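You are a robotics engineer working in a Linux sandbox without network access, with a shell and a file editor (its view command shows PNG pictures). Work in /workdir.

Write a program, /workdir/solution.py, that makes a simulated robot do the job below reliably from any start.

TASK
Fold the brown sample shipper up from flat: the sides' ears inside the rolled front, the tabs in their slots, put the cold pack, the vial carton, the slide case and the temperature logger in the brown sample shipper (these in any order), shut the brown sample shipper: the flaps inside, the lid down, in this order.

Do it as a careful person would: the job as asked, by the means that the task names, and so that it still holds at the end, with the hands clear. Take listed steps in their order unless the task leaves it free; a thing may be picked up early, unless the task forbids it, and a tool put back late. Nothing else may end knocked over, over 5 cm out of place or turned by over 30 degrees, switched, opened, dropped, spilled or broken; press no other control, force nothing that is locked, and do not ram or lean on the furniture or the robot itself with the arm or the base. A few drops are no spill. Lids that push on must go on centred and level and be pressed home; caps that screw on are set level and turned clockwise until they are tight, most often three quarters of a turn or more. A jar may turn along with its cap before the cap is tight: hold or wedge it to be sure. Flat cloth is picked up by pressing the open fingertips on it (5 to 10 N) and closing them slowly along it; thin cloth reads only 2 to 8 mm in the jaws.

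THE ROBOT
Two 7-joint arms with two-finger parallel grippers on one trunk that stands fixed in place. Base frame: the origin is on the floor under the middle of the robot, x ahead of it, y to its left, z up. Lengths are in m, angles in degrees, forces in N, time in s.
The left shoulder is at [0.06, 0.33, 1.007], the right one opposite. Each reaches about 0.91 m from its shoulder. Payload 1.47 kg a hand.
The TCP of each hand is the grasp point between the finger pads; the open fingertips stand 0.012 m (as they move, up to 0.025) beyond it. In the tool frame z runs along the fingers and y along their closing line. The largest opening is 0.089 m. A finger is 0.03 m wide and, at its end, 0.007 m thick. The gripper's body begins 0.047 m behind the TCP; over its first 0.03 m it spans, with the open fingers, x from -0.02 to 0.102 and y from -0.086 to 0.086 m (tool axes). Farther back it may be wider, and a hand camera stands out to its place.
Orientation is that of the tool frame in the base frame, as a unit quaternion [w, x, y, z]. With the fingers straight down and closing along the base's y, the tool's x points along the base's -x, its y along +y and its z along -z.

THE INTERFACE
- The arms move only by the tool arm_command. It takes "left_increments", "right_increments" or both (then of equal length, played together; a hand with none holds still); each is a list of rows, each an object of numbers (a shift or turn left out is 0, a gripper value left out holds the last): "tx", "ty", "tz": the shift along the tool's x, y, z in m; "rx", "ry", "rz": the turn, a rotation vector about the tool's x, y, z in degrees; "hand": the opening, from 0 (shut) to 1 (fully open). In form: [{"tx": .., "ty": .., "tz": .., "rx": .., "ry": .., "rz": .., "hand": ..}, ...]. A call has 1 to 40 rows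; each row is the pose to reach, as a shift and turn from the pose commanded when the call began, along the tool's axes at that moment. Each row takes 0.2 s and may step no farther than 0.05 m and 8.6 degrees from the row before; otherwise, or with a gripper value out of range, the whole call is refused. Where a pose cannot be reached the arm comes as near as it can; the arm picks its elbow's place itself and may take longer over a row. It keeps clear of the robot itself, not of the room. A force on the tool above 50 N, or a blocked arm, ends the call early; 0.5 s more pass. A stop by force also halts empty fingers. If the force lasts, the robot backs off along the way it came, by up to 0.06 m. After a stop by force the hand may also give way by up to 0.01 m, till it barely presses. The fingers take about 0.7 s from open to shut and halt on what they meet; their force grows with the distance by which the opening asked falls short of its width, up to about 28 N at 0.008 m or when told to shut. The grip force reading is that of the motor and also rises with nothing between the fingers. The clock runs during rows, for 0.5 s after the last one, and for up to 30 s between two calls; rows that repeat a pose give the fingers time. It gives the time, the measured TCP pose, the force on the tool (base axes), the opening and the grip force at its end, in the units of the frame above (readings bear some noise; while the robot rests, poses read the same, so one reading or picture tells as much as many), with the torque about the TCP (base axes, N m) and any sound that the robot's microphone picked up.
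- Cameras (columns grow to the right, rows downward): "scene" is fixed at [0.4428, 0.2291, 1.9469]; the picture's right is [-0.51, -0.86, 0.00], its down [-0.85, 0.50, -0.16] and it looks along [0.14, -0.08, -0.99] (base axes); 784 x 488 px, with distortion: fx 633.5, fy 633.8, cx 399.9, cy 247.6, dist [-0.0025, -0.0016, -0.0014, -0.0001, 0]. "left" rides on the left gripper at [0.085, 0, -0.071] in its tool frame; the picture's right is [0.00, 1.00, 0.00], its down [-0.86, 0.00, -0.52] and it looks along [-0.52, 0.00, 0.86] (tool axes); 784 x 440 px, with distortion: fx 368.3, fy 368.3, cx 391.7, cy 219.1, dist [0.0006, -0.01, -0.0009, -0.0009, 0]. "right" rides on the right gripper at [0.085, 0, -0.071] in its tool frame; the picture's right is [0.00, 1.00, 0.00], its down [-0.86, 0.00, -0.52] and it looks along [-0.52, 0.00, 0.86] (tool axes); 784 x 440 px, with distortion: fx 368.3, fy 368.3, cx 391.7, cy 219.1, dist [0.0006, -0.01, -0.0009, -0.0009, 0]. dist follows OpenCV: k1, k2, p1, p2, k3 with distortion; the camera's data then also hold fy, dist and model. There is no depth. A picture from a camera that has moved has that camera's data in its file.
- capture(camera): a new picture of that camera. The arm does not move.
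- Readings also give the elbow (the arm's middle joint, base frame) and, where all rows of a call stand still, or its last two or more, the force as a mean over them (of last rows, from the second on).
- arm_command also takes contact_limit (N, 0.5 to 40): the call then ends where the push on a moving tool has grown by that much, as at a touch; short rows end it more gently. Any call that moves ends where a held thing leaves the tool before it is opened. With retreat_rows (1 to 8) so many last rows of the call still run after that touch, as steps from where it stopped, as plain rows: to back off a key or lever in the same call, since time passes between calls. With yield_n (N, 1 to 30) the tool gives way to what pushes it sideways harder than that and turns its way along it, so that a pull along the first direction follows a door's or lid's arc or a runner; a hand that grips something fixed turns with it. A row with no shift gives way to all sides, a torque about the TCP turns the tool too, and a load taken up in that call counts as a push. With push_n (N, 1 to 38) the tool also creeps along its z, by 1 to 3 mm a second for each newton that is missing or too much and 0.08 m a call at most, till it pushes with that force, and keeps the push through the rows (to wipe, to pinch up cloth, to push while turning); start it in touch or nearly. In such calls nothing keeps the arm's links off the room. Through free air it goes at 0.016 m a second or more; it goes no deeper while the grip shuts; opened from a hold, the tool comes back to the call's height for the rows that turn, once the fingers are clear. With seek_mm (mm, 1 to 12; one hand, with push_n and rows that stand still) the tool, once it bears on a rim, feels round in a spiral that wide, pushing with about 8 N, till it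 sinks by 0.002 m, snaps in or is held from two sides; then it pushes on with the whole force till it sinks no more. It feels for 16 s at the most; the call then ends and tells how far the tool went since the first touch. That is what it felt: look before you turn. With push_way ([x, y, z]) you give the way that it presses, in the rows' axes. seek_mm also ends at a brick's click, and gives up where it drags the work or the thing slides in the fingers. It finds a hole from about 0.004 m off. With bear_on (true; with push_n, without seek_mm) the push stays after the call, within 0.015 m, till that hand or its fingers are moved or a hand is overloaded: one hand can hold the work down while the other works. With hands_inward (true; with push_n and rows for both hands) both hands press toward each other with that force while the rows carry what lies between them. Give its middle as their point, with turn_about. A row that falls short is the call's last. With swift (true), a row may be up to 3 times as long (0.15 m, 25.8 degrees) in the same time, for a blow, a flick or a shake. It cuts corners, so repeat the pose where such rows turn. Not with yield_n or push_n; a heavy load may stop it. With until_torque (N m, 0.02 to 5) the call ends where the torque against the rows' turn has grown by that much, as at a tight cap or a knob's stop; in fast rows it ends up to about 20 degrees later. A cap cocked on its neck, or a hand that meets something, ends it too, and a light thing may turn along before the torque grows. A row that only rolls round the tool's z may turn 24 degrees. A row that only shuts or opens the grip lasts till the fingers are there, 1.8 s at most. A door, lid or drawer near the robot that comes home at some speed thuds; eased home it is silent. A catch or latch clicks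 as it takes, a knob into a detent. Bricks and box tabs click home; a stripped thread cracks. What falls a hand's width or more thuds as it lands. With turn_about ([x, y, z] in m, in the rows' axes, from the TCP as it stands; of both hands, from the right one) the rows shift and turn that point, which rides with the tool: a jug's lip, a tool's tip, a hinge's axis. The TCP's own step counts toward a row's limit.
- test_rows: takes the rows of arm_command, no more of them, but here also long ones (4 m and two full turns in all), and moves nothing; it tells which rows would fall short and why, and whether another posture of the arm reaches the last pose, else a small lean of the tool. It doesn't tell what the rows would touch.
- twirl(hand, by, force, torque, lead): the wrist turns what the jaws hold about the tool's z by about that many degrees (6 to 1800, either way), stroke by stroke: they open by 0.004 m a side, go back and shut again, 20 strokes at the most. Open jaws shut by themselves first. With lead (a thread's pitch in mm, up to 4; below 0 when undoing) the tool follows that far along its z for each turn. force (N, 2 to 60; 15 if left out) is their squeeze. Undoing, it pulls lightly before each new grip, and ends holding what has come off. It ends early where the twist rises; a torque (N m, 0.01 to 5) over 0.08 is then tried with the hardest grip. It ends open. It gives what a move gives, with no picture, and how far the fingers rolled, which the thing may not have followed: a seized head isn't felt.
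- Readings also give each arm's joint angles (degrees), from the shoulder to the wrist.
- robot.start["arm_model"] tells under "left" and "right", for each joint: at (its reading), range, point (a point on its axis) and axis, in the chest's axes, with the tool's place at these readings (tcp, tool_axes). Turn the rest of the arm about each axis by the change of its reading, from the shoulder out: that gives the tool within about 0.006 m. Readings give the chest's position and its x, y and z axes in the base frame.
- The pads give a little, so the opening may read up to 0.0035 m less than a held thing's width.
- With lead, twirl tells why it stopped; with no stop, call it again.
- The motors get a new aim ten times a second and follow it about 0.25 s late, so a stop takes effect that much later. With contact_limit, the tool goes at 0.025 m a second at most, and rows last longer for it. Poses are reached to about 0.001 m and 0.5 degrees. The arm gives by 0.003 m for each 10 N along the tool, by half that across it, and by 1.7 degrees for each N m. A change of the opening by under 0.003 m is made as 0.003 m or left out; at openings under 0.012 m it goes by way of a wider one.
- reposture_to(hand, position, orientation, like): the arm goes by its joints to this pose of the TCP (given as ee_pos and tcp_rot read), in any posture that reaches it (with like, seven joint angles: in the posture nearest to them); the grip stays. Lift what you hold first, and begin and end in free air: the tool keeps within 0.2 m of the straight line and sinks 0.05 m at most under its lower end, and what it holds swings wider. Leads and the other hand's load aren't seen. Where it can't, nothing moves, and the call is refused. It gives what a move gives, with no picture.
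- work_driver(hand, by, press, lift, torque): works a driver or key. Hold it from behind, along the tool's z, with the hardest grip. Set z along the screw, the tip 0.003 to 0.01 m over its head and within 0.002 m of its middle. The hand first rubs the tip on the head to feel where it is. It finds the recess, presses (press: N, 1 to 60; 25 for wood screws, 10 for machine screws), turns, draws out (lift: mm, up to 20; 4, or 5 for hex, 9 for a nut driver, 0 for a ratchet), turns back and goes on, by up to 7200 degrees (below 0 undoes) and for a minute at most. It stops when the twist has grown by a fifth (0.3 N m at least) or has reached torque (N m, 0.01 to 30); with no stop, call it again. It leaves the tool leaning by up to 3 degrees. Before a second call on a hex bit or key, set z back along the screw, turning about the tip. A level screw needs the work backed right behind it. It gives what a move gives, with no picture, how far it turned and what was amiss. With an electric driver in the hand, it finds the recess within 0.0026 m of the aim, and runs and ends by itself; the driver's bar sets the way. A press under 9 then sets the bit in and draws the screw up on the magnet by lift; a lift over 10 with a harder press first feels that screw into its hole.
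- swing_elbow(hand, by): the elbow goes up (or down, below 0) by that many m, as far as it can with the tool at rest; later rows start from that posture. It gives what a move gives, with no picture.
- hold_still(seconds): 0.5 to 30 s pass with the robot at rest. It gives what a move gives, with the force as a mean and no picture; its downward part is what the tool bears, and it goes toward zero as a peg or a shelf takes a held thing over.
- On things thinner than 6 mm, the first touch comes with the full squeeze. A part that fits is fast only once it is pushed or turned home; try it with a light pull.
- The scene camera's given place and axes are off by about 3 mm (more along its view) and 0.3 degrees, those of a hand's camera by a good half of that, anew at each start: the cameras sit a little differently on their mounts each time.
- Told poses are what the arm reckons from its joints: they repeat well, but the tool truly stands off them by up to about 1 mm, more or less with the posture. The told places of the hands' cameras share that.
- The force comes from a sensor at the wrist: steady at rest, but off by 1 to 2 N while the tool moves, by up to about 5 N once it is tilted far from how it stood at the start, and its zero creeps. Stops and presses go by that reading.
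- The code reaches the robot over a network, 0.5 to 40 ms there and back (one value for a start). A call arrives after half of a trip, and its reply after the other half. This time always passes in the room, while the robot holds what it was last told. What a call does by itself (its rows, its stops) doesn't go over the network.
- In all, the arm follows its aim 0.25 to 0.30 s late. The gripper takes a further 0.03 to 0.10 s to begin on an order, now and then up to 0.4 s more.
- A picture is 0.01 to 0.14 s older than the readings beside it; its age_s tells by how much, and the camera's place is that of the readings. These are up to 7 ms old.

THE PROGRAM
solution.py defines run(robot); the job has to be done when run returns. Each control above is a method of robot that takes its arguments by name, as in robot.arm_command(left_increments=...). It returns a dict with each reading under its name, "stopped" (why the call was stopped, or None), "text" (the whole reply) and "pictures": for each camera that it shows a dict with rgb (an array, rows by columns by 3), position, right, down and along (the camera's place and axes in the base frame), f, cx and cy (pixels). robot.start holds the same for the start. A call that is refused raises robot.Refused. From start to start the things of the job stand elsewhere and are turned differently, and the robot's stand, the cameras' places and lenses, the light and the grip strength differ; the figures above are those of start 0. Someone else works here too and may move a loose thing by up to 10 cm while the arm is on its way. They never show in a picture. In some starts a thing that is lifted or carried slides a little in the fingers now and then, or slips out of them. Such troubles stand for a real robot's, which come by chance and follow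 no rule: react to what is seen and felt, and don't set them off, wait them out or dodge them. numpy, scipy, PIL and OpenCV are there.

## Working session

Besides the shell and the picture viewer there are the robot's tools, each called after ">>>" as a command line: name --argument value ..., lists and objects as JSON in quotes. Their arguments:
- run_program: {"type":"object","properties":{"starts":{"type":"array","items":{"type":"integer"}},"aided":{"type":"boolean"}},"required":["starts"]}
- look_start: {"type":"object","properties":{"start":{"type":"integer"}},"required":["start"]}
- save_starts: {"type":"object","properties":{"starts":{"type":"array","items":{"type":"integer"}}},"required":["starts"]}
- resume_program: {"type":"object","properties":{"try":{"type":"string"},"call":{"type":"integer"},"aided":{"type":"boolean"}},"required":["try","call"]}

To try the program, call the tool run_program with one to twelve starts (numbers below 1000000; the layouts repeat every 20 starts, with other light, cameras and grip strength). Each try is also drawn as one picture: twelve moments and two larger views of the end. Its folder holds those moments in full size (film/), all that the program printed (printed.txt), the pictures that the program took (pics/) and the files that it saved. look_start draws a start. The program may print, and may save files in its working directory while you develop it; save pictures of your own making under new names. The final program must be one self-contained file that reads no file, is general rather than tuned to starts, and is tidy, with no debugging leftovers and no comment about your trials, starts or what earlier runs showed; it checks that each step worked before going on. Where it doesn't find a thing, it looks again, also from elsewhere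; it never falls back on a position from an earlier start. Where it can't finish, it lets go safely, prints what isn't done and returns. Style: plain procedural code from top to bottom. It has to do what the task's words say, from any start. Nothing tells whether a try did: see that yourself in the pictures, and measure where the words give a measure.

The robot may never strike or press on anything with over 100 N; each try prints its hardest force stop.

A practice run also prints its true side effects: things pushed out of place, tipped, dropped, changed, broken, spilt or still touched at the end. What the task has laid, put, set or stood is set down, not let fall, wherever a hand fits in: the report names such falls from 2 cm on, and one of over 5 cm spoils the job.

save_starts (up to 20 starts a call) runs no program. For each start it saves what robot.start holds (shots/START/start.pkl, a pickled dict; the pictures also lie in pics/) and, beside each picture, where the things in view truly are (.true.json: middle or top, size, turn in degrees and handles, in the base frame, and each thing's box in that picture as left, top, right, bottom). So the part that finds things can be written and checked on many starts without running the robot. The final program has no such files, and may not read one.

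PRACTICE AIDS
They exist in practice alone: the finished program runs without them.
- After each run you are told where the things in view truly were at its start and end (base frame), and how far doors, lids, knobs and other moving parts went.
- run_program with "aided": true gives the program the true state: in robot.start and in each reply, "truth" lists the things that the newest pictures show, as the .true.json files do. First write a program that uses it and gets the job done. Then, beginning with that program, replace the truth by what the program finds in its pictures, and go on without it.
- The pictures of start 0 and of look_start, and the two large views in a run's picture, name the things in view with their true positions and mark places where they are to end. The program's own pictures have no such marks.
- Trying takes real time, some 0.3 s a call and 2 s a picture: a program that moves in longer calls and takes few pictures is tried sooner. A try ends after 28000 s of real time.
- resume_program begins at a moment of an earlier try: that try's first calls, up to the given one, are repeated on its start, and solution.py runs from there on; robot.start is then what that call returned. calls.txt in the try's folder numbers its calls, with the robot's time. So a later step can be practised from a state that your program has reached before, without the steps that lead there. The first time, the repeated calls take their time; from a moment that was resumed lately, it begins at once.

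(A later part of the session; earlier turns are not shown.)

>>> run_program --starts '[20,24,27,28,31,37,22,33]' --aided true

```text
start 20: the program ran to its end; ended at 912 s after 560 calls; force stops 0; side effects: none; picture: runs/048_start20/film.png
truly, at the start (base frame, m): brown sample shipper middle [0.583, 0.273, 0.851], turned 0.0 degrees; cold pack middle [0.534, -0.124, 0.858], turned -85.0 degrees; brown sample shipper inside top [0.583, 0.274, 0.853], turned 0.0 degrees; vial carton middle [0.564, -0.013, 0.861], turned 33.0 degrees; slide case middle [0.628, -0.052, 0.858], turned -91.0 degrees; temperature logger middle [0.73, -0.019, 0.858], turned -74.0 degrees; blue vial middle [0.543, -0.487, 0.876], turned -90.0 degrees; purple vial middle [0.501, -0.445, 0.876], turned -90.0 degrees; red vial middle [0.543, -0.445, 0.876], turned -90.0 degrees; brown sample shipper left front ear middle [0.483, 0.156, 0.851], turned to -0.0 degrees (shut 90.0, open 0.0); brown sample shipper left side middle [0.483, 0.273, 0.851], turned to 0.0 degrees (shut 90.0, open 0.0); yellow vial middle [0.585, -0.445, 0.876], turned -90.0 degrees; thumb nut middle [0.501, -0.403, 0.876], turned -90.0 degrees; vial holder middle [0.585, -0.445, 0.888], turned -90.0 degrees; green vial middle [0.627, -0.445, 0.876], turned -90.0 degrees; thumb nut middle [0.585, -0.403, 0.876], turned -90.0 degrees
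truly, at the end (base frame, m): brown sample shipper middle [0.545, -0.124, 0.851], turned 1.0 degrees; brown sample shipper inside top [0.545, -0.122, 0.853], turned 1.0 degrees; thumb nut middle [0.501, -0.403, 0.876], turned -90.0 degrees; purple vial middle [0.501, -0.445, 0.876], turned -90.0 degrees; brown sample shipper left front ear middle [0.499, -0.213, 0.874], turned to 89.6 degrees (shut 90.0, open 0.0); brown sample shipper wall top middle [0.547, -0.212, 0.896], turned to 91.3 degrees (shut 90.0, open 0.0); red vial middle [0.543, -0.445, 0.876], turned -90.0 degrees; brown sample shipper front wall middle [0.547, -0.215, 0.874], turned to 89.4 degrees (shut 90.0, open 0.0); brown sample shipper left side middle [0.469, -0.125, 0.874], turned to 89.6 degrees (shut 90.0, open 0.0); brown sample shipper left lid wing middle [0.472, -0.121, 0.876], turned to 87.6 degrees (shut 90.0, open 0.0); brown sample shipper lid flap middle [0.547, -0.201, 0.872], turned to 94.7 degrees (shut 90.0, open 0.0); thumb nut middle [0.585, -0.403, 0.876], turned -90.0 degrees; blue vial middle [0.543, -0.487, 0.876], turned -90.0 degrees; yellow vial middle [0.585, -0.445, 0.876], turned -90.0 degrees; brown sample shipper lid middle [0.545, -0.117, 0.893], turned to 94.8 degrees (shut 90.0, open 0.0); vial holder middle [0.585, -0.445, 0.888], turned -90.0 degrees
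truly, parts that move: brown sample shipper left front ear turns from 90 (shut) to 0 (open) degrees: -0 at the start, -7.2 to 165.7 on the way, 89.6 at the end; brown sample shipper left side turns from 90 (shut) to 0 (open) degrees: 0 at the start, 0 to 137.9 on the way, 89.6 at the end; brown sample shipper left back ear turns from 90 (shut) to 0 (open) degrees: 0 at the start, -7.2 to 162.9 on the way, 89.4 at the end; brown sample shipper left lid wing turns from 90 (shut) to 0 (open) degrees: 0 at the start, 0 to 104.1 on the way, 87.6 at the end; brown sample shipper back wall turns from 90 (shut) to 0 (open) degrees: -0 at the start, -1.9 to 90.7 on the way, 87.5 at the end; brown sample shipper right back ear turns from 90 (shut) to 0 (open) degrees: 0 at the start, -4 to 160.4 on the way, 90.6 at the end; brown sample shipper lid turns from 90 (shut) to 0 (open) degrees: 0 at the start, -1 to 94.8 on the way, 94.8 at the end; brown sample shipper right side turns from 90 (shut) to 0 (open) degrees: 0 at the start, 0 to 136.4 on the way, 91.7 at the end
Trouble: the tabs did not click home.
Trouble: the left hand cannot reach.
Trouble: the left hand cannot reach.
Trouble: the side is not in the fingers.
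Trouble: the side is not in the fingers.
Not done: tuck the flaps in and shut the lid.

start 24: the program ran to its end; ended at 538 s after 321 calls; force stops 2, the hardest at 53 N; side effects: cold pack was let fall 3 cm into its place; vial carton was let fall 3 cm into its place; picture: runs/048_start24/film.png
truly, at the start (base frame, m): brown sample shipper middle [0.608, 0.073, 0.851], turned 18.0 degrees; cold pack middle [0.524, -0.224, 0.858], turned 112.0 degrees; brown sample shipper inside top [0.608, 0.075, 0.853], turned 18.0 degrees; vial carton middle [0.6, -0.172, 0.861], turned -99.0 degrees; slide case middle [0.67, -0.244, 0.858], turned -84.0 degrees; temperature logger middle [0.742, -0.19, 0.858], turned -78.0 degrees; brown sample shipper left back ear middle [0.479, 0.15, 0.851], turned to 0.0 degrees (shut 90.0, open 0.0); brown sample shipper left side middle [0.514, 0.042, 0.851], turned to 0.0 degrees (shut 90.0, open 0.0); brown sample shipper left lid wing middle [0.453, 0.26, 0.851], turned to 0.0 degrees (shut 90.0, open 0.0); brown sample shipper back wall middle [0.573, 0.182, 0.851], turned to -0.0 degrees (shut 90.0, open 0.0); brown sample shipper left front ear middle [0.55, -0.069, 0.851], turned to -0.0 degrees (shut 90.0, open 0.0); brown sample shipper lid middle [0.539, 0.285, 0.851], turned to 0.0 degrees (shut 90.0, open 0.0); brown sample shipper front wall middle [0.644, -0.036, 0.851], turned to -0.0 degrees (shut 90.0, open 0.0); brown sample shipper lid flap middle [0.507, 0.384, 0.851], turned to 0.0 degrees (shut 90.0, open 0.0); brown sample shipper right back ear middle [0.667, 0.212, 0.851], turned to 0.0 degrees (shut 90.0, open 0.0); brown sample shipper wall top middle [0.652, -0.06, 0.851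], turned to 0.0 degrees (shut 90.0, open 0.0)
truly, at the end (base frame, m): brown sample shipper middle [0.601, 0.074, 0.851], turned 17.0 degrees; cold pack middle [0.586, 0.037, 0.877], turned 108.0 degrees; brown sample shipper inside top [0.601, 0.076, 0.853], turned 17.0 degrees; vial carton middle [0.644, 0.05, 0.881], turned -71.0 degrees; slide case middle [0.638, 0.059, 0.861], turned -72.0 degrees; temperature logger middle [0.584, 0.028, 0.861], turned -72.0 degrees; brown sample shipper wall top middle [0.628, -0.01, 0.896], turned to 91.6 degrees (shut 90.0, open 0.0); brown sample shipper inner wall middle [0.627, -0.006, 0.874], turned to 87.5 degrees (shut 90.0, open 0.0); brown sample shipper left side middle [0.528, 0.051, 0.874], turned to 89.3 degrees (shut 90.0, open 0.0); brown sample shipper front wall middle [0.629, -0.013, 0.874], turned to 89.4 degrees (shut 90.0, open 0.0); brown sample shipper right front ear middle [0.674, 0.004, 0.874], turned to 89.6 degrees (shut 90.0, open 0.0); brown sample shipper right side middle [0.674, 0.097, 0.874], turned to 89.8 degrees (shut 90.0, open 0.0); brown sample shipper left back ear middle [0.526, 0.143, 0.874], turned to 90.0 degrees (shut 90.0, open 0.0); brown sample shipper right back ear middle [0.623, 0.174, 0.874], turned to 89.1 degrees (shut 90.0, open 0.0); brown sample shipper back wall middle [0.567, 0.183, 0.852], turned to 0.0 degrees (shut 90.0, open 0.0); used pipette tip middle [0.767, -0.007, 0.853], turned -160.0 degrees
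truly, parts that move: brown sample shipper left back ear turns from 90 (shut) to 0 (open) degrees: 0 at the start, -1.5 to 161.6 on the way, 90 at the end; brown sample shipper left side turns from 90 (shut) to 0 (open) degrees: 0 at the start, 0 to 135.1 on the way, 89.3 at the end; brown sample shipper left lid wing turns from 90 (shut) to 0 (open) degrees: 0 at the start, 0 to 0.5 on the way, 0.5 at the end; brown sample shipper back wall turns from 90 (shut) to 0 (open) degrees: -0 at the start, -0.8 to 0.3 on the way, 0 at the end; brown sample shipper left front ear turns from 90 (shut) to 0 (open) degrees: -0 at the start, -1.5 to 163.2 on the way, 89.6 at the end; brown sample shipper lid turns from 90 (shut) to 0 (open) degrees: 0 at the start, -0.2 to 0 on the way, -0 at the end; brown sample shipper front wall turns from 90 (shut) to 0 (open) degrees: -0 at the start, -0.1 to 107.1 on the way, 89.4 at the end; brown sample shipper lid flap turns from 90 (shut) to 0 (open) degrees: 0 at the start, 0 to 0 on the way, 0 at the end
Trouble: stopped in row 1 (right hand): the force on the tool passed its limit at 50 N (the readings are from after the stop); the commanded pose is now the measured one.
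Trouble: stopped in row 7 (left hand): the force on the tool passed its limit at 53 N (the readings are from after the stop) (hand on the other arm); the commanded pose is now the measured one.
Trouble: the right hand cannot reach.
The right hand did not get clear: the right hand cannot reach.
Trouble: the right hand cannot reach.
The right hand did not get clear: the right hand cannot reach.
Trouble: the right hand cannot reach.
The right hand did not get clear: the right hand cannot reach.
Not done: put in item 3; put in item 4; make room for the lid; crease the near wing; crease the far wing; crease the flap; make room for the hands; tuck the flaps in and shut the lid.

start 27: the program ran to its end; ended at 707 s after 455 calls; force stops 1, the hardest at 72 N; side effects: none; picture: runs/048_start27/film.png
truly, at the start (base frame, m): brown sample shipper middle [0.453, 0.109, 0.851], turned 25.0 degrees; cold pack middle [0.374, -0.125, 0.858], turned -165.0 degrees; brown sample shipper inside top [0.452, 0.111, 0.853], turned 25.0 degrees; vial carton middle [0.457, -0.158, 0.861], turned -82.0 degrees; slide case middle [0.521, -0.19, 0.858], turned -106.0 degrees; temperature logger middle [0.634, -0.134, 0.858], turned 51.0 degrees; brown sample shipper left front ear middle [0.411, -0.038, 0.851], turned to -0.0 degrees (shut 90.0, open 0.0); brown sample shipper left side middle [0.362, 0.068, 0.851], turned to 0.0 degrees (shut 90.0, open 0.0); brown sample shipper left back ear middle [0.315, 0.171, 0.851], turned to 0.0 degrees (shut 90.0, open 0.0); brown sample shipper back wall middle [0.405, 0.213, 0.851], turned to -0.0 degrees (shut 90.0, open 0.0); brown sample shipper inner wall middle [0.522, -0.042, 0.851], turned to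 0.0 degrees (shut 90.0, open 0.0); brown sample shipper wall top middle [0.511, -0.018, 0.851], turned to 0.0 degrees (shut 90.0, open 0.0); brown sample shipper front wall middle [0.5, 0.005, 0.851], turned to -0.0 degrees (shut 90.0, open 0.0); brown sample shipper right side middle [0.543, 0.15, 0.851], turned to 0.0 degrees (shut 90.0, open 0.0); brown sample shipper right back ear middle [0.495, 0.253, 0.851], turned to 0.0 degrees (shut 90.0, open 0.0); brown sample shipper left lid wing middle [0.277, 0.277, 0.851], turned to 0.0 degrees (shut 90.0, open 0.0)
truly, at the end (base frame, m): brown sample shipper middle [0.451, -0.105, 0.851], turned 0.0 degrees; brown sample shipper inside top [0.451, -0.103, 0.853], turned 0.0 degrees; brown sample shipper wall top middle [0.452, -0.193, 0.896], turned to 91.5 degrees (shut 90.0, open 0.0); brown sample shipper left front ear middle [0.404, -0.194, 0.874], turned to 89.6 degrees (shut 90.0, open 0.0); brown sample shipper front wall middle [0.452, -0.197, 0.874], turned to 89.4 degrees (shut 90.0, open 0.0); thumb nut middle [0.401, -0.503, 0.876], turned -90.0 degrees; brown sample shipper inner wall middle [0.452, -0.19, 0.874], turned to 87.6 degrees (shut 90.0, open 0.0); brown sample shipper lid flap middle [0.452, -0.184, 0.874], turned to 98.0 degrees (shut 90.0, open 0.0); purple vial middle [0.401, -0.545, 0.876], turned -90.0 degrees; brown sample shipper left lid wing middle [0.379, -0.103, 0.877], turned to 87.5 degrees (shut 90.0, open 0.0); brown sample shipper left side middle [0.375, -0.105, 0.874], turned to 89.3 degrees (shut 90.0, open 0.0); thumb nut middle [0.485, -0.503, 0.876], turned -90.0 degrees; brown sample shipper lid middle [0.451, -0.1, 0.894], turned to 91.0 degrees (shut 90.0,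 open 0.0); red vial middle [0.443, -0.545, 0.876], turned -90.0 degrees; thermometer middle [0.569, -0.503, 0.904], turned -90.0 degrees; pipette plunger middle [0.69, -0.4, 1.096], slid to -0.0 (shut 0.0, open 0.014)
truly, parts that move: brown sample shipper left front ear turns from 90 (shut) to 0 (open) degrees: -0 at the start, -1.3 to 161 on the way, 89.6 at the end; brown sample shipper left side turns from 90 (shut) to 0 (open) degrees: 0 at the start, 0 to 134.9 on the way, 89.3 at the end; brown sample shipper left back ear turns from 90 (shut) to 0 (open) degrees: 0 at the start, -1.3 to 158.9 on the way, 90.1 at the end; brown sample shipper back wall turns from 90 (shut) to 0 (open) degrees: -0 at the start, -1.9 to 90.6 on the way, 90.6 at the end; brown sample shipper inner wall turns from 90 (shut) to 0 (open) degrees: 0 at the start, 0 to 140.1 on the way, 87.6 at the end; brown sample shipper wall top turns from 90 (shut) to 0 (open) degrees: 0 at the start, -5.4 to 94.7 on the way, 91.5 at the end; brown sample shipper front wall turns from 90 (shut) to 0 (open) degrees: -0 at the start, -0.2 to 90.8 on the way, 89.4 at the end; brown sample shipper right side turns from 90 (shut) to 0 (open) degrees: 0 at the start, 0 to 137.1 on the way, 89.3 at the end
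Trouble: stopped in row 7 (left hand): the force on the tool passed its limit at 72 N (the readings are from after the stop) (hand on the other arm); the commanded pose is now the measured one.
Trouble: the vial carton is not in the fingers.
The shipper is folded, loaded and shut.

start 28: the program ran to its end; ended at 693 s after 442 calls; force stops 0; side effects: none; picture: runs/048_start28/film.png
truly, at the start (base frame, m): brown sample shipper middle [0.405, 0.064, 0.851], turned -29.0 degrees; cold pack middle [0.331, -0.214, 0.858], turned -138.0 degrees; brown sample shipper inside top [0.406, 0.066, 0.853], turned -29.0 degrees; vial carton middle [0.414, -0.198, 0.861], turned -83.0 degrees; slide case middle [0.469, -0.238, 0.858], turned 87.0 degrees; temperature logger middle [0.551, -0.178, 0.858], turned 162.0 degrees; brown sample shipper left front ear middle [0.262, 0.009, 0.851], turned to -0.0 degrees (shut 90.0, open 0.0); brown sample shipper front wall middle [0.351, -0.036, 0.851], turned to -0.0 degrees (shut 90.0, open 0.0); brown sample shipper left side middle [0.318, 0.112, 0.851], turned to 0.0 degrees (shut 90.0, open 0.0); brown sample shipper wall top middle [0.338, -0.059, 0.851], turned to 0.0 degrees (shut 90.0, open 0.0); brown sample shipper inner wall middle [0.326, -0.081, 0.851], turned to 0.0 degrees (shut 90.0, open 0.0); brown sample shipper right front ear middle [0.436, -0.086, 0.851], turned to -0.0 degrees (shut 90.0, open 0.0); brown sample shipper right side middle [0.492, 0.016, 0.851], turned to 0.0 degrees (shut 90.0, open 0.0); brown sample shipper left back ear middle [0.373, 0.211, 0.851], turned to 0.0 degrees (shut 90.0, open 0.0); brown sample shipper back wall middle [0.46, 0.164, 0.851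], turned to -0.0 degrees (shut 90.0, open 0.0); brown sample shipper right back ear middle [0.547, 0.116, 0.851], turned to 0.0 degrees (shut 90.0, open 0.0)
truly, at the end (base frame, m): brown sample shipper middle [0.395, -0.108, 0.851], turned -2.0 degrees; brown sample shipper inside top [0.395, -0.106, 0.853], turned -2.0 degrees; brown sample shipper wall top middle [0.391, -0.196, 0.896], turned to 91.8 degrees (shut 90.0, open 0.0); brown sample shipper left front ear middle [0.343, -0.194, 0.874], turned to 89.6 degrees (shut 90.0, open 0.0); brown sample shipper front wall middle [0.391, -0.2, 0.874], turned to 89.4 degrees (shut 90.0, open 0.0); brown sample shipper inner wall middle [0.391, -0.193, 0.874], turned to 87.2 degrees (shut 90.0, open 0.0); brown sample shipper lid flap middle [0.391, -0.186, 0.874], turned to 100.8 degrees (shut 90.0, open 0.0); brown sample shipper lid middle [0.395, -0.104, 0.894], turned to 91.2 degrees (shut 90.0, open 0.0); brown sample shipper left lid wing middle [0.322, -0.103, 0.876], turned to 87.5 degrees (shut 90.0, open 0.0); brown sample shipper left side middle [0.318, -0.105, 0.874], turned to 89.3 degrees (shut 90.0, open 0.0); pipette plunger middle [0.64, -0.5, 1.096], slid to -0.0 (shut 0.0, open 0.014); brown sample shipper right lid wing middle [0.467, -0.109, 0.876], turned to 87.5 degrees (shut 90.0, open 0.0); brown sample shipper right side middle [0.471, -0.111, 0.874], turned to 89.3 degrees (shut 90.0, open 0.0); fresh pipette tip middle [0.622, 0.43, 0.912], turned -90.0 degrees; hand pipette middle [0.64, -0.5, 0.985], turned -90.0 degrees; thumb nut middle [0.351, -0.603, 0.876], turned -90.0 degrees
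truly, parts that move: brown sample shipper left front ear turns from 90 (shut) to 0 (open) degrees: -0 at the start, -11.2 to 163.7 on the way, 89.6 at the end; brown sample shipper front wall turns from 90 (shut) to 0 (open) degrees: -0 at the start, -0.2 to 90.8 on the way, 89.4 at the end; brown sample shipper left side turns from 90 (shut) to 0 (open) degrees: 0 at the start, 0 to 139.8 on the way, 89.3 at the end; brown sample shipper wall top turns from 90 (shut) to 0 (open) degrees: 0 at the start, 0 to 94.2 on the way, 91.8 at the end; brown sample shipper inner wall turns from 90 (shut) to 0 (open) degrees: 0 at the start, 0 to 140.2 on the way, 87.2 at the end; brown sample shipper right front ear turns from 90 (shut) to 0 (open) degrees: -0 at the start, -3.4 to 159.5 on the way, 89.6 at the end; brown sample shipper right side turns from 90 (shut) to 0 (open) degrees: 0 at the start, 0 to 136.1 on the way, 89.3 at the end; brown sample shipper left back ear turns from 90 (shut) to 0 (open) degrees: 0 at the start, -11.2 to 161.4 on the way, 91.7 at the end
The shipper is folded, loaded and shut.

start 31: the program ran to its end; ended at 695 s after 448 calls; force stops 0; side effects: none; picture: runs/048_start31/film.png
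truly, at the start (base frame, m): brown sample shipper middle [0.364, 0.125, 0.851], turned -4.0 degrees; cold pack middle [0.337, -0.121, 0.858], turned -80.0 degrees; brown sample shipper inside top [0.364, 0.127, 0.853], turned -4.0 degrees; vial carton middle [0.415, -0.096, 0.861], turned -148.0 degrees; slide case middle [0.482, -0.094, 0.858], turned -81.0 degrees; temperature logger middle [0.562, -0.109, 0.858], turned -105.0 degrees; pipette plunger middle [0.64, -0.35, 1.096], slid to -0.0 (shut 0.0, open 0.014); hand pipette middle [0.64, -0.35, 0.985], turned -90.0 degrees; thermometer middle [0.519, -0.453, 0.904], turned -90.0 degrees; brown sample shipper front wall middle [0.357, 0.011, 0.851], turned to -0.0 degrees (shut 90.0, open 0.0); brown sample shipper right side middle [0.463, 0.119, 0.851], turned to 0.0 degrees (shut 90.0, open 0.0); thumb nut middle [0.435, -0.453, 0.876], turned -90.0 degrees; brown sample shipper inner wall middle [0.354, -0.04, 0.851], turned to 0.0 degrees (shut 90.0, open 0.0); thumb nut middle [0.351, -0.453, 0.876], turned -90.0 degrees; brown sample shipper wall top middle [0.355, -0.015, 0.851], turned to 0.0 degrees (shut 90.0, open 0.0); brown sample shipper right front ear middle [0.455, 0.003, 0.851], turned to -0.0 degrees (shut 90.0, open 0.0)
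truly, at the end (base frame, m): brown sample shipper middle [0.357, -0.102, 0.851], turned -1.0 degrees; brown sample shipper inside top [0.357, -0.101, 0.853], turned -1.0 degrees; brown sample shipper wall top middle [0.355, -0.191, 0.896], turned to 92.6 degrees (shut 90.0, open 0.0); thumb nut middle [0.351, -0.453, 0.876], turned -90.0 degrees; brown sample shipper front wall middle [0.355, -0.194, 0.874], turned to 89.4 degrees (shut 90.0, open 0.0); brown sample shipper left front ear middle [0.307, -0.19, 0.874], turned to 89.6 degrees (shut 90.0, open 0.0); brown sample shipper inner wall middle [0.355, -0.187, 0.874], turned to 86.5 degrees (shut 90.0, open 0.0); brown sample shipper lid flap middle [0.355, -0.18, 0.874], turned to 100.8 degrees (shut 90.0, open 0.0); thumb nut middle [0.435, -0.453, 0.876], turned -90.0 degrees; thermometer middle [0.519, -0.453, 0.904], turned -90.0 degrees; purple vial middle [0.351, -0.495, 0.876], turned -90.0 degrees; red vial middle [0.393, -0.495, 0.876], turned -90.0 degrees; pipette plunger middle [0.64, -0.35, 1.096], slid to -0.0 (shut 0.0, open 0.014); yellow vial middle [0.435, -0.495, 0.876], turned -90.0 degrees; hand pipette middle [0.64, -0.35, 0.985], turned -90.0 degrees; brown sample shipper lid middle [0.357, -0.098, 0.894], turned to 90.9 degrees (shut 90.0, open 0.0)
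truly, parts that move: pipette plunger slides from 0 (shut) to 14 (open) mm: -0 at the start, -0 to -0 on the way, -0 at the end; brown sample shipper front wall turns from 90 (shut) to 0 (open) degrees: -0 at the start, -0.1 to 90.8 on the way, 89.4 at the end; brown sample shipper right side turns from 90 (shut) to 0 (open) degrees: 0 at the start, 0 to 137.6 on the way, 89.4 at the end; brown sample shipper inner wall turns from 90 (shut) to 0 (open) degrees: 0 at the start, 0 to 139.9 on the way, 86.5 at the end; brown sample shipper wall top turns from 90 (shut) to 0 (open) degrees: 0 at the start, 0 to 93.8 on the way, 92.6 at the end; brown sample shipper right front ear turns from 90 (shut) to 0 (open) degrees: -0 at the start, -6.5 to 162.5 on the way, 89.6 at the end; brown sample shipper lid turns from 90 (shut) to 0 (open) degrees: 0 at the start, -1 to 90.9 on the way, 90.9 at the end; brown sample shipper left lid wing turns from 90 (shut) to 0 (open) degrees: 0 at the start, -0.1 to 104.4 on the way, 87.5 at the end
The shipper is folded, loaded and shut.

start 37: the program ran to its end; ended at 462 s after 296 calls; force stops 0; side effects: vial carton was let fall 4 cm into its place; picture: runs/048_start37/film.png
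truly, at the start (base frame, m): brown sample shipper middle [0.489, 0.071, 0.851], turned -25.0 degrees; cold pack middle [0.471, -0.214, 0.858], turned -90.0 degrees; brown sample shipper inside top [0.49, 0.073, 0.853], turned -25.0 degrees; vial carton middle [0.51, -0.134, 0.861], turned -91.0 degrees; slide case middle [0.559, -0.167, 0.858], turned -89.0 degrees; temperature logger middle [0.662, -0.128, 0.858], turned 178.0 degrees; brown sample shipper inner wall middle [0.42, -0.079, 0.851], turned to 0.0 degrees (shut 90.0, open 0.0); brown sample shipper wall top middle [0.431, -0.056, 0.851], turned to -0.0 degrees (shut 90.0, open 0.0); brown sample shipper left side middle [0.399, 0.112, 0.851], turned to 0.0 degrees (shut 90.0, open 0.0); brown sample shipper right front ear middle [0.531, -0.076, 0.852], turned to 0.0 degrees (shut 90.0, open 0.0); brown sample shipper front wall middle [0.442, -0.033, 0.851], turned to -0.0 degrees (shut 90.0, open 0.0); brown sample shipper left back ear middle [0.446, 0.216, 0.851], turned to 0.0 degrees (shut 90.0, open 0.0); brown sample shipper left front ear middle [0.351, 0.006, 0.851], turned to -0.0 degrees (shut 90.0, open 0.0); brown sample shipper back wall middle [0.537, 0.175, 0.851], turned to 0.0 degrees (shut 90.0, open 0.0); thumb nut middle [0.451, -0.503, 0.876], turned -90.0 degrees; brown sample shipper left lid wing middle [0.502, 0.314, 0.851], turned to 0.0 degrees (shut 90.0, open 0.0)
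truly, at the end (base frame, m): brown sample shipper middle [0.482, 0.077, 0.851], turned -27.0 degrees; cold pack middle [0.474, 0.121, 0.861], turned -117.0 degrees; brown sample shipper inside top [0.483, 0.078, 0.853], turned -27.0 degrees; vial carton middle [0.521, 0.084, 0.877], turned -118.0 degrees; slide case middle [0.498, 0.04, 0.861], turned -118.0 degrees; temperature logger middle [0.438, 0.057, 0.861], turned 63.0 degrees; brown sample shipper right side middle [0.55, 0.042, 0.874], turned to 89.8 degrees (shut 90.0, open 0.0); brown sample shipper right back ear middle [0.568, 0.132, 0.874], turned to 89.9 degrees (shut 90.0, open 0.0); brown sample shipper wall top middle [0.441, -0.002, 0.896], turned to 92.5 degrees (shut 90.0, open 0.0); brown sample shipper right front ear middle [0.484, -0.024, 0.874], turned to 89.6 degrees (shut 90.0, open 0.0); brown sample shipper inner wall middle [0.443, 0.002, 0.874], turned to 86.6 degrees (shut 90.0, open 0.0); brown sample shipper front wall middle [0.44, -0.005, 0.874], turned to 89.4 degrees (shut 90.0, open 0.0); brown sample shipper left side middle [0.414, 0.112, 0.874], turned to 89.8 degrees (shut 90.0, open 0.0); brown sample shipper left back ear middle [0.477, 0.178, 0.874], turned to 90.7 degrees (shut 90.0, open 0.0); brown sample shipper back wall middle [0.535, 0.178, 0.852], turned to 0.0 degrees (shut 90.0, open 0.0); brown sample shipper left front ear middle [0.399, 0.02, 0.874], turned to 89.6 degrees (shut 90.0, open 0.0)
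truly, parts that move: brown sample shipper inner wall turns from 90 (shut) to 0 (open) degrees: 0 at the start, 0 to 136.6 on the way, 86.6 at the end; brown sample shipper wall top turns from 90 (shut) to 0 (open) degrees: -0 at the start, -0.1 to 94.4 on the way, 92.5 at the end; brown sample shipper left side turns from 90 (shut) to 0 (open) degrees: 0 at the start, 0 to 140.3 on the way, 89.8 at the end; brown sample shipper right front ear turns from 90 (shut) to 0 (open) degrees: 0 at the start, -0.9 to 159.6 on the way, 89.6 at the end; brown sample shipper front wall turns from 90 (shut) to 0 (open) degrees: -0 at the start, -0.1 to 90.7 on the way, 89.4 at the end; brown sample shipper left back ear turns from 90 (shut) to 0 (open) degrees: 0 at the start, -12.3 to 163.9 on the way, 90.7 at the end; brown sample shipper left front ear turns from 90 (shut) to 0 (open) degrees: -0 at the start, -12.3 to 161.4 on the way, 89.6 at the end; brown sample shipper back wall turns from 90 (shut) to 0 (open) degrees: 0 at the start, -0.7 to 0.3 on the way, 0 at the end
Trouble: the fingers met something on the way to the slide case.
Trouble: the fingers met something on the way to the slide case.
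Trouble: the right hand cannot reach.
The right hand did not get clear: the right hand cannot reach.
Trouble: the right hand cannot reach.
The right hand did not get clear: the right hand cannot reach.
Trouble: the right hand cannot reach.
The right hand did not get clear: the right hand cannot reach.
Not done: put in item 4; make room for the lid; crease the near wing; crease the far wing; crease the flap; make room for the hands; tuck the flaps in and shut the lid.

start 22: the program ran to its end; ended at 680 s after 443 calls; force stops 0; side effects: none; picture: runs/048_start22/film.png
truly, at the start (base frame, m): brown sample shipper middle [0.428, 0.086, 0.851], turned 9.0 degrees; cold pack middle [0.379, -0.2, 0.858], turned -6.0 degrees; brown sample shipper inside top [0.428, 0.088, 0.853], turned 9.0 degrees; vial carton middle [0.47, -0.187, 0.861], turned -91.0 degrees; slide case middle [0.527, -0.188, 0.858], turned -97.0 degrees; temperature logger middle [0.585, -0.1, 0.858], turned -78.0 degrees; brown sample shipper left side middle [0.33, 0.071, 0.851], turned to 0.0 degrees (shut 90.0, open 0.0); brown sample shipper left back ear middle [0.314, 0.184, 0.851], turned to 0.0 degrees (shut 90.0, open 0.0); brown sample shipper back wall middle [0.411, 0.199, 0.851], turned to -0.0 degrees (shut 90.0, open 0.0); brown sample shipper left front ear middle [0.348, -0.044, 0.851], turned to -0.0 degrees (shut 90.0, open 0.0); brown sample shipper right side middle [0.526, 0.101, 0.851], turned to 0.0 degrees (shut 90.0, open 0.0); brown sample shipper front wall middle [0.445, -0.027, 0.851], turned to -0.0 degrees (shut 90.0, open 0.0); brown sample shipper right back ear middle [0.509, 0.213, 0.851], turned to 0.0 degrees (shut 90.0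, open 0.0); brown sample shipper inner wall middle [0.453, -0.078, 0.851], turned to 0.0 degrees (shut 90.0, open 0.0); brown sample shipper wall top middle [0.449, -0.053, 0.851], turned to 0.0 degrees (shut 90.0, open 0.0); brown sample shipper lid middle [0.395, 0.307, 0.851], turned to 0.0 degrees (shut 90.0, open 0.0)
truly, at the end (base frame, m): brown sample shipper middle [0.423, -0.101, 0.851], turned 2.0 degrees; brown sample shipper wall top middle [0.426, -0.189, 0.896], turned to 91.7 degrees (shut 90.0, open 0.0); brown sample shipper left front ear middle [0.378, -0.191, 0.874], turned to 89.6 degrees (shut 90.0, open 0.0); brown sample shipper lid flap middle [0.426, -0.18, 0.889], turned to 100.8 degrees (shut 90.0, open 0.0); brown sample shipper front wall middle [0.426, -0.192, 0.874], turned to 89.4 degrees (shut 90.0, open 0.0); brown sample shipper inner wall middle [0.426, -0.185, 0.874], turned to 87.4 degrees (shut 90.0, open 0.0); brown sample shipper left lid wing middle [0.35, -0.103, 0.884], turned to 87.4 degrees (shut 90.0, open 0.0); brown sample shipper lid middle [0.422, -0.096, 0.902], turned to 86.1 degrees (shut 90.0, open 0.0); brown sample shipper left side middle [0.346, -0.104, 0.874], turned to 89.3 degrees (shut 90.0, open 0.0); thumb nut middle [0.401, -0.553, 0.876], turned -90.0 degrees; thumb nut middle [0.485, -0.553, 0.876], turned -90.0 degrees; purple vial middle [0.401, -0.595, 0.876], turned -90.0 degrees; brown sample shipper right lid wing middle [0.495, -0.097, 0.884], turned to 87.4 degrees (shut 90.0, open 0.0); thermometer middle [0.569, -0.553, 0.904], turned -90.0 degrees; red vial middle [0.443, -0.595, 0.876], turned -90.0 degrees; brown sample shipper right side middle [0.499, -0.098, 0.874], turned to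 89.3 degrees (shut 90.0, open 0.0)
truly, parts that move: brown sample shipper left side turns from 90 (shut) to 0 (open) degrees: 0 at the start, 0 to 136.1 on the way, 89.3 at the end; brown sample shipper left back ear turns from 90 (shut) to 0 (open) degrees: 0 at the start, -3.4 to 165.2 on the way, 93.8 at the end; brown sample shipper back wall turns from 90 (shut) to 0 (open) degrees: -0 at the start, -1.9 to 90.6 on the way, 90.6 at the end; brown sample shipper left front ear turns from 90 (shut) to 0 (open) degrees: -0 at the start, -3.4 to 160.5 on the way, 89.6 at the end; brown sample shipper right side turns from 90 (shut) to 0 (open) degrees: 0 at the start, 0 to 136.8 on the way, 89.3 at the end; brown sample shipper front wall turns from 90 (shut) to 0 (open) degrees: -0 at the start, -0.2 to 90.8 on the way, 89.4 at the end; brown sample shipper right back ear turns from 90 (shut) to 0 (open) degrees: 0 at the start, -4.9 to 160.2 on the way, 90.1 at the end; brown sample shipper inner wall turns from 90 (shut) to 0 (open) degrees: 0 at the start, 0 to 139.9 on the way, 87.4 at the end
The shipper is folded, loaded and shut.

start 33: the program ran to its end; ended at 400 s after 243 calls; force stops 0; side effects: cold pack was let fall 4 cm into its place; picture: runs/048_start33/film.png
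truly, at the start (base frame, m): brown sample shipper middle [0.384, 0.195, 0.851], turned -15.0 degrees; cold pack middle [0.33, -0.074, 0.858], turned -94.0 degrees; brown sample shipper inside top [0.385, 0.197, 0.853], turned -15.0 degrees; vial carton middle [0.413, -0.09, 0.861], turned 83.0 degrees; slide case middle [0.478, -0.104, 0.858], turned -74.0 degrees; temperature logger middle [0.54, -0.138, 0.858], turned -92.0 degrees; brown sample shipper front wall middle [0.354, 0.085, 0.851], turned to -0.0 degrees (shut 90.0, open 0.0); brown sample shipper wall top middle [0.347, 0.06, 0.851], turned to 0.0 degrees (shut 90.0, open 0.0); brown sample shipper inner wall middle [0.34, 0.036, 0.851], turned to 0.0 degrees (shut 90.0, open 0.0); brown sample shipper right front ear middle [0.449, 0.057, 0.851], turned to -0.0 degrees (shut 90.0, open 0.0); brown sample shipper left front ear middle [0.258, 0.109, 0.851], turned to -0.0 degrees (shut 90.0, open 0.0); brown sample shipper right side middle [0.48, 0.169, 0.851], turned to 0.0 degrees (shut 90.0, open 0.0); brown sample shipper left side middle [0.288, 0.222, 0.851], turned to 0.0 degrees (shut 90.0, open 0.0); brown sample shipper back wall middle [0.414, 0.306, 0.851], turned to -0.0 degrees (shut 90.0, open 0.0); pipette plunger middle [0.64, -0.35, 1.096], slid to -0.0 (shut 0.0, open 0.014); used pipette tip middle [0.567, 0.093, 0.853], turned -160.0 degrees
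truly, at the end (base frame, m): brown sample shipper middle [0.376, 0.204, 0.851], turned -19.0 degrees; cold pack middle [0.352, 0.211, 0.861], turned -118.0 degrees; brown sample shipper inside top [0.376, 0.205, 0.853], turned -19.0 degrees; vial carton middle [0.413, -0.09, 0.861], turned 83.0 degrees; slide case middle [0.478, -0.104, 0.858], turned -74.0 degrees; temperature logger middle [0.54, -0.138, 0.858], turned -92.0 degrees; brown sample shipper left back ear middle [0.357, 0.303, 0.874], turned to 91.0 degrees (shut 90.0, open 0.0); brown sample shipper left side middle [0.304, 0.229, 0.874], turned to 89.7 degrees (shut 90.0, open 0.0); thumb nut middle [0.351, -0.453, 0.876], turned -90.0 degrees; brown sample shipper right back ear middle [0.453, 0.269, 0.874], turned to 91.7 degrees (shut 90.0, open 0.0); brown sample shipper back wall middle [0.414, 0.311, 0.851], turned to 0.0 degrees (shut 90.0, open 0.0); thumb nut middle [0.435, -0.453, 0.876], turned -90.0 degrees; thermometer middle [0.519, -0.453, 0.904], turned -90.0 degrees; purple vial middle [0.351, -0.495, 0.876], turned -90.0 degrees; brown sample shipper left lid wing middle [0.366, 0.447, 0.852], turned to 0.0 degrees (shut 90.0, open 0.0); red vial middle [0.393, -0.495, 0.876], turned -90.0 degrees
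truly, parts that move: brown sample shipper front wall turns from 90 (shut) to 0 (open) degrees: -0 at the start, -0.1 to 90.7 on the way, 89.4 at the end; brown sample shipper wall top turns from 90 (shut) to 0 (open) degrees: 0 at the start, 0 to 93.9 on the way, 92.1 at the end; brown sample shipper inner wall turns from 90 (shut) to 0 (open) degrees: 0 at the start, 0 to 138.1 on the way, 87 at the end; brown sample shipper right front ear turns from 90 (shut) to 0 (open) degrees: -0 at the start, -1.5 to 162.7 on the way, 89.6 at the end; brown sample shipper left front ear turns from 90 (shut) to 0 (open) degrees: -0 at the start, -13.3 to 160.6 on the way, 89.6 at the end; brown sample shipper right side turns from 90 (shut) to 0 (open) degrees: 0 at the start, 0 to 135.1 on the way, 89.7 at the end; brown sample shipper left side turns from 90 (shut) to 0 (open) degrees: 0 at the start, 0 to 140.8 on the way, 89.7 at the end; brown sample shipper back wall turns from 90 (shut) to 0 (open) degrees: -0 at the start, -0.9 to 0.3 on the way, 0 at the end
Trouble: the right hand cannot reach.
The right hand did not get clear: the right hand cannot reach.
Trouble: the right hand cannot reach.
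Trouble: the right hand cannot reach.
Not done: put in item 1; put in item 2; put in item 3; put in item 4; make room for the lid; crease the near wing; crease the far wing; crease the flap; make room for the hands; tuck the flaps in and shut the lid.
```

```bash
cd /workdir; ls; wc -l core.py see.py fold.py load.py lid.py main.py dbg.py; ls runs | tail -12
```

```text
an1.py
an2.py
an3.py
an4.py
an5.py
an6.py
build.py
core.py
dbg.py
dev.py
e1.py
e2.py
e3.py
e4.py
e5.py
e6.py
e7.py
e8.py
e9.py
fold.py
j1.py
j2.py
lay.py
lib0.py
lib1.py
lid.py
load.py
main.py
old
p1.py
pics
runs
see.py
sheet.py
shots
solution.py
start0
t1.py
t2.py
t3.py
t4.py
t5.py
v
  234 core.py
  267 see.py
  329 fold.py
  127 load.py
  159 lid.py
   60 main.py
   54 dbg.py
 1230 total
046_start28
046_start31
046_start35
046_start38
048_start20
048_start22
048_start24
048_start27
048_start28
048_start31
048_start33
048_start37
```

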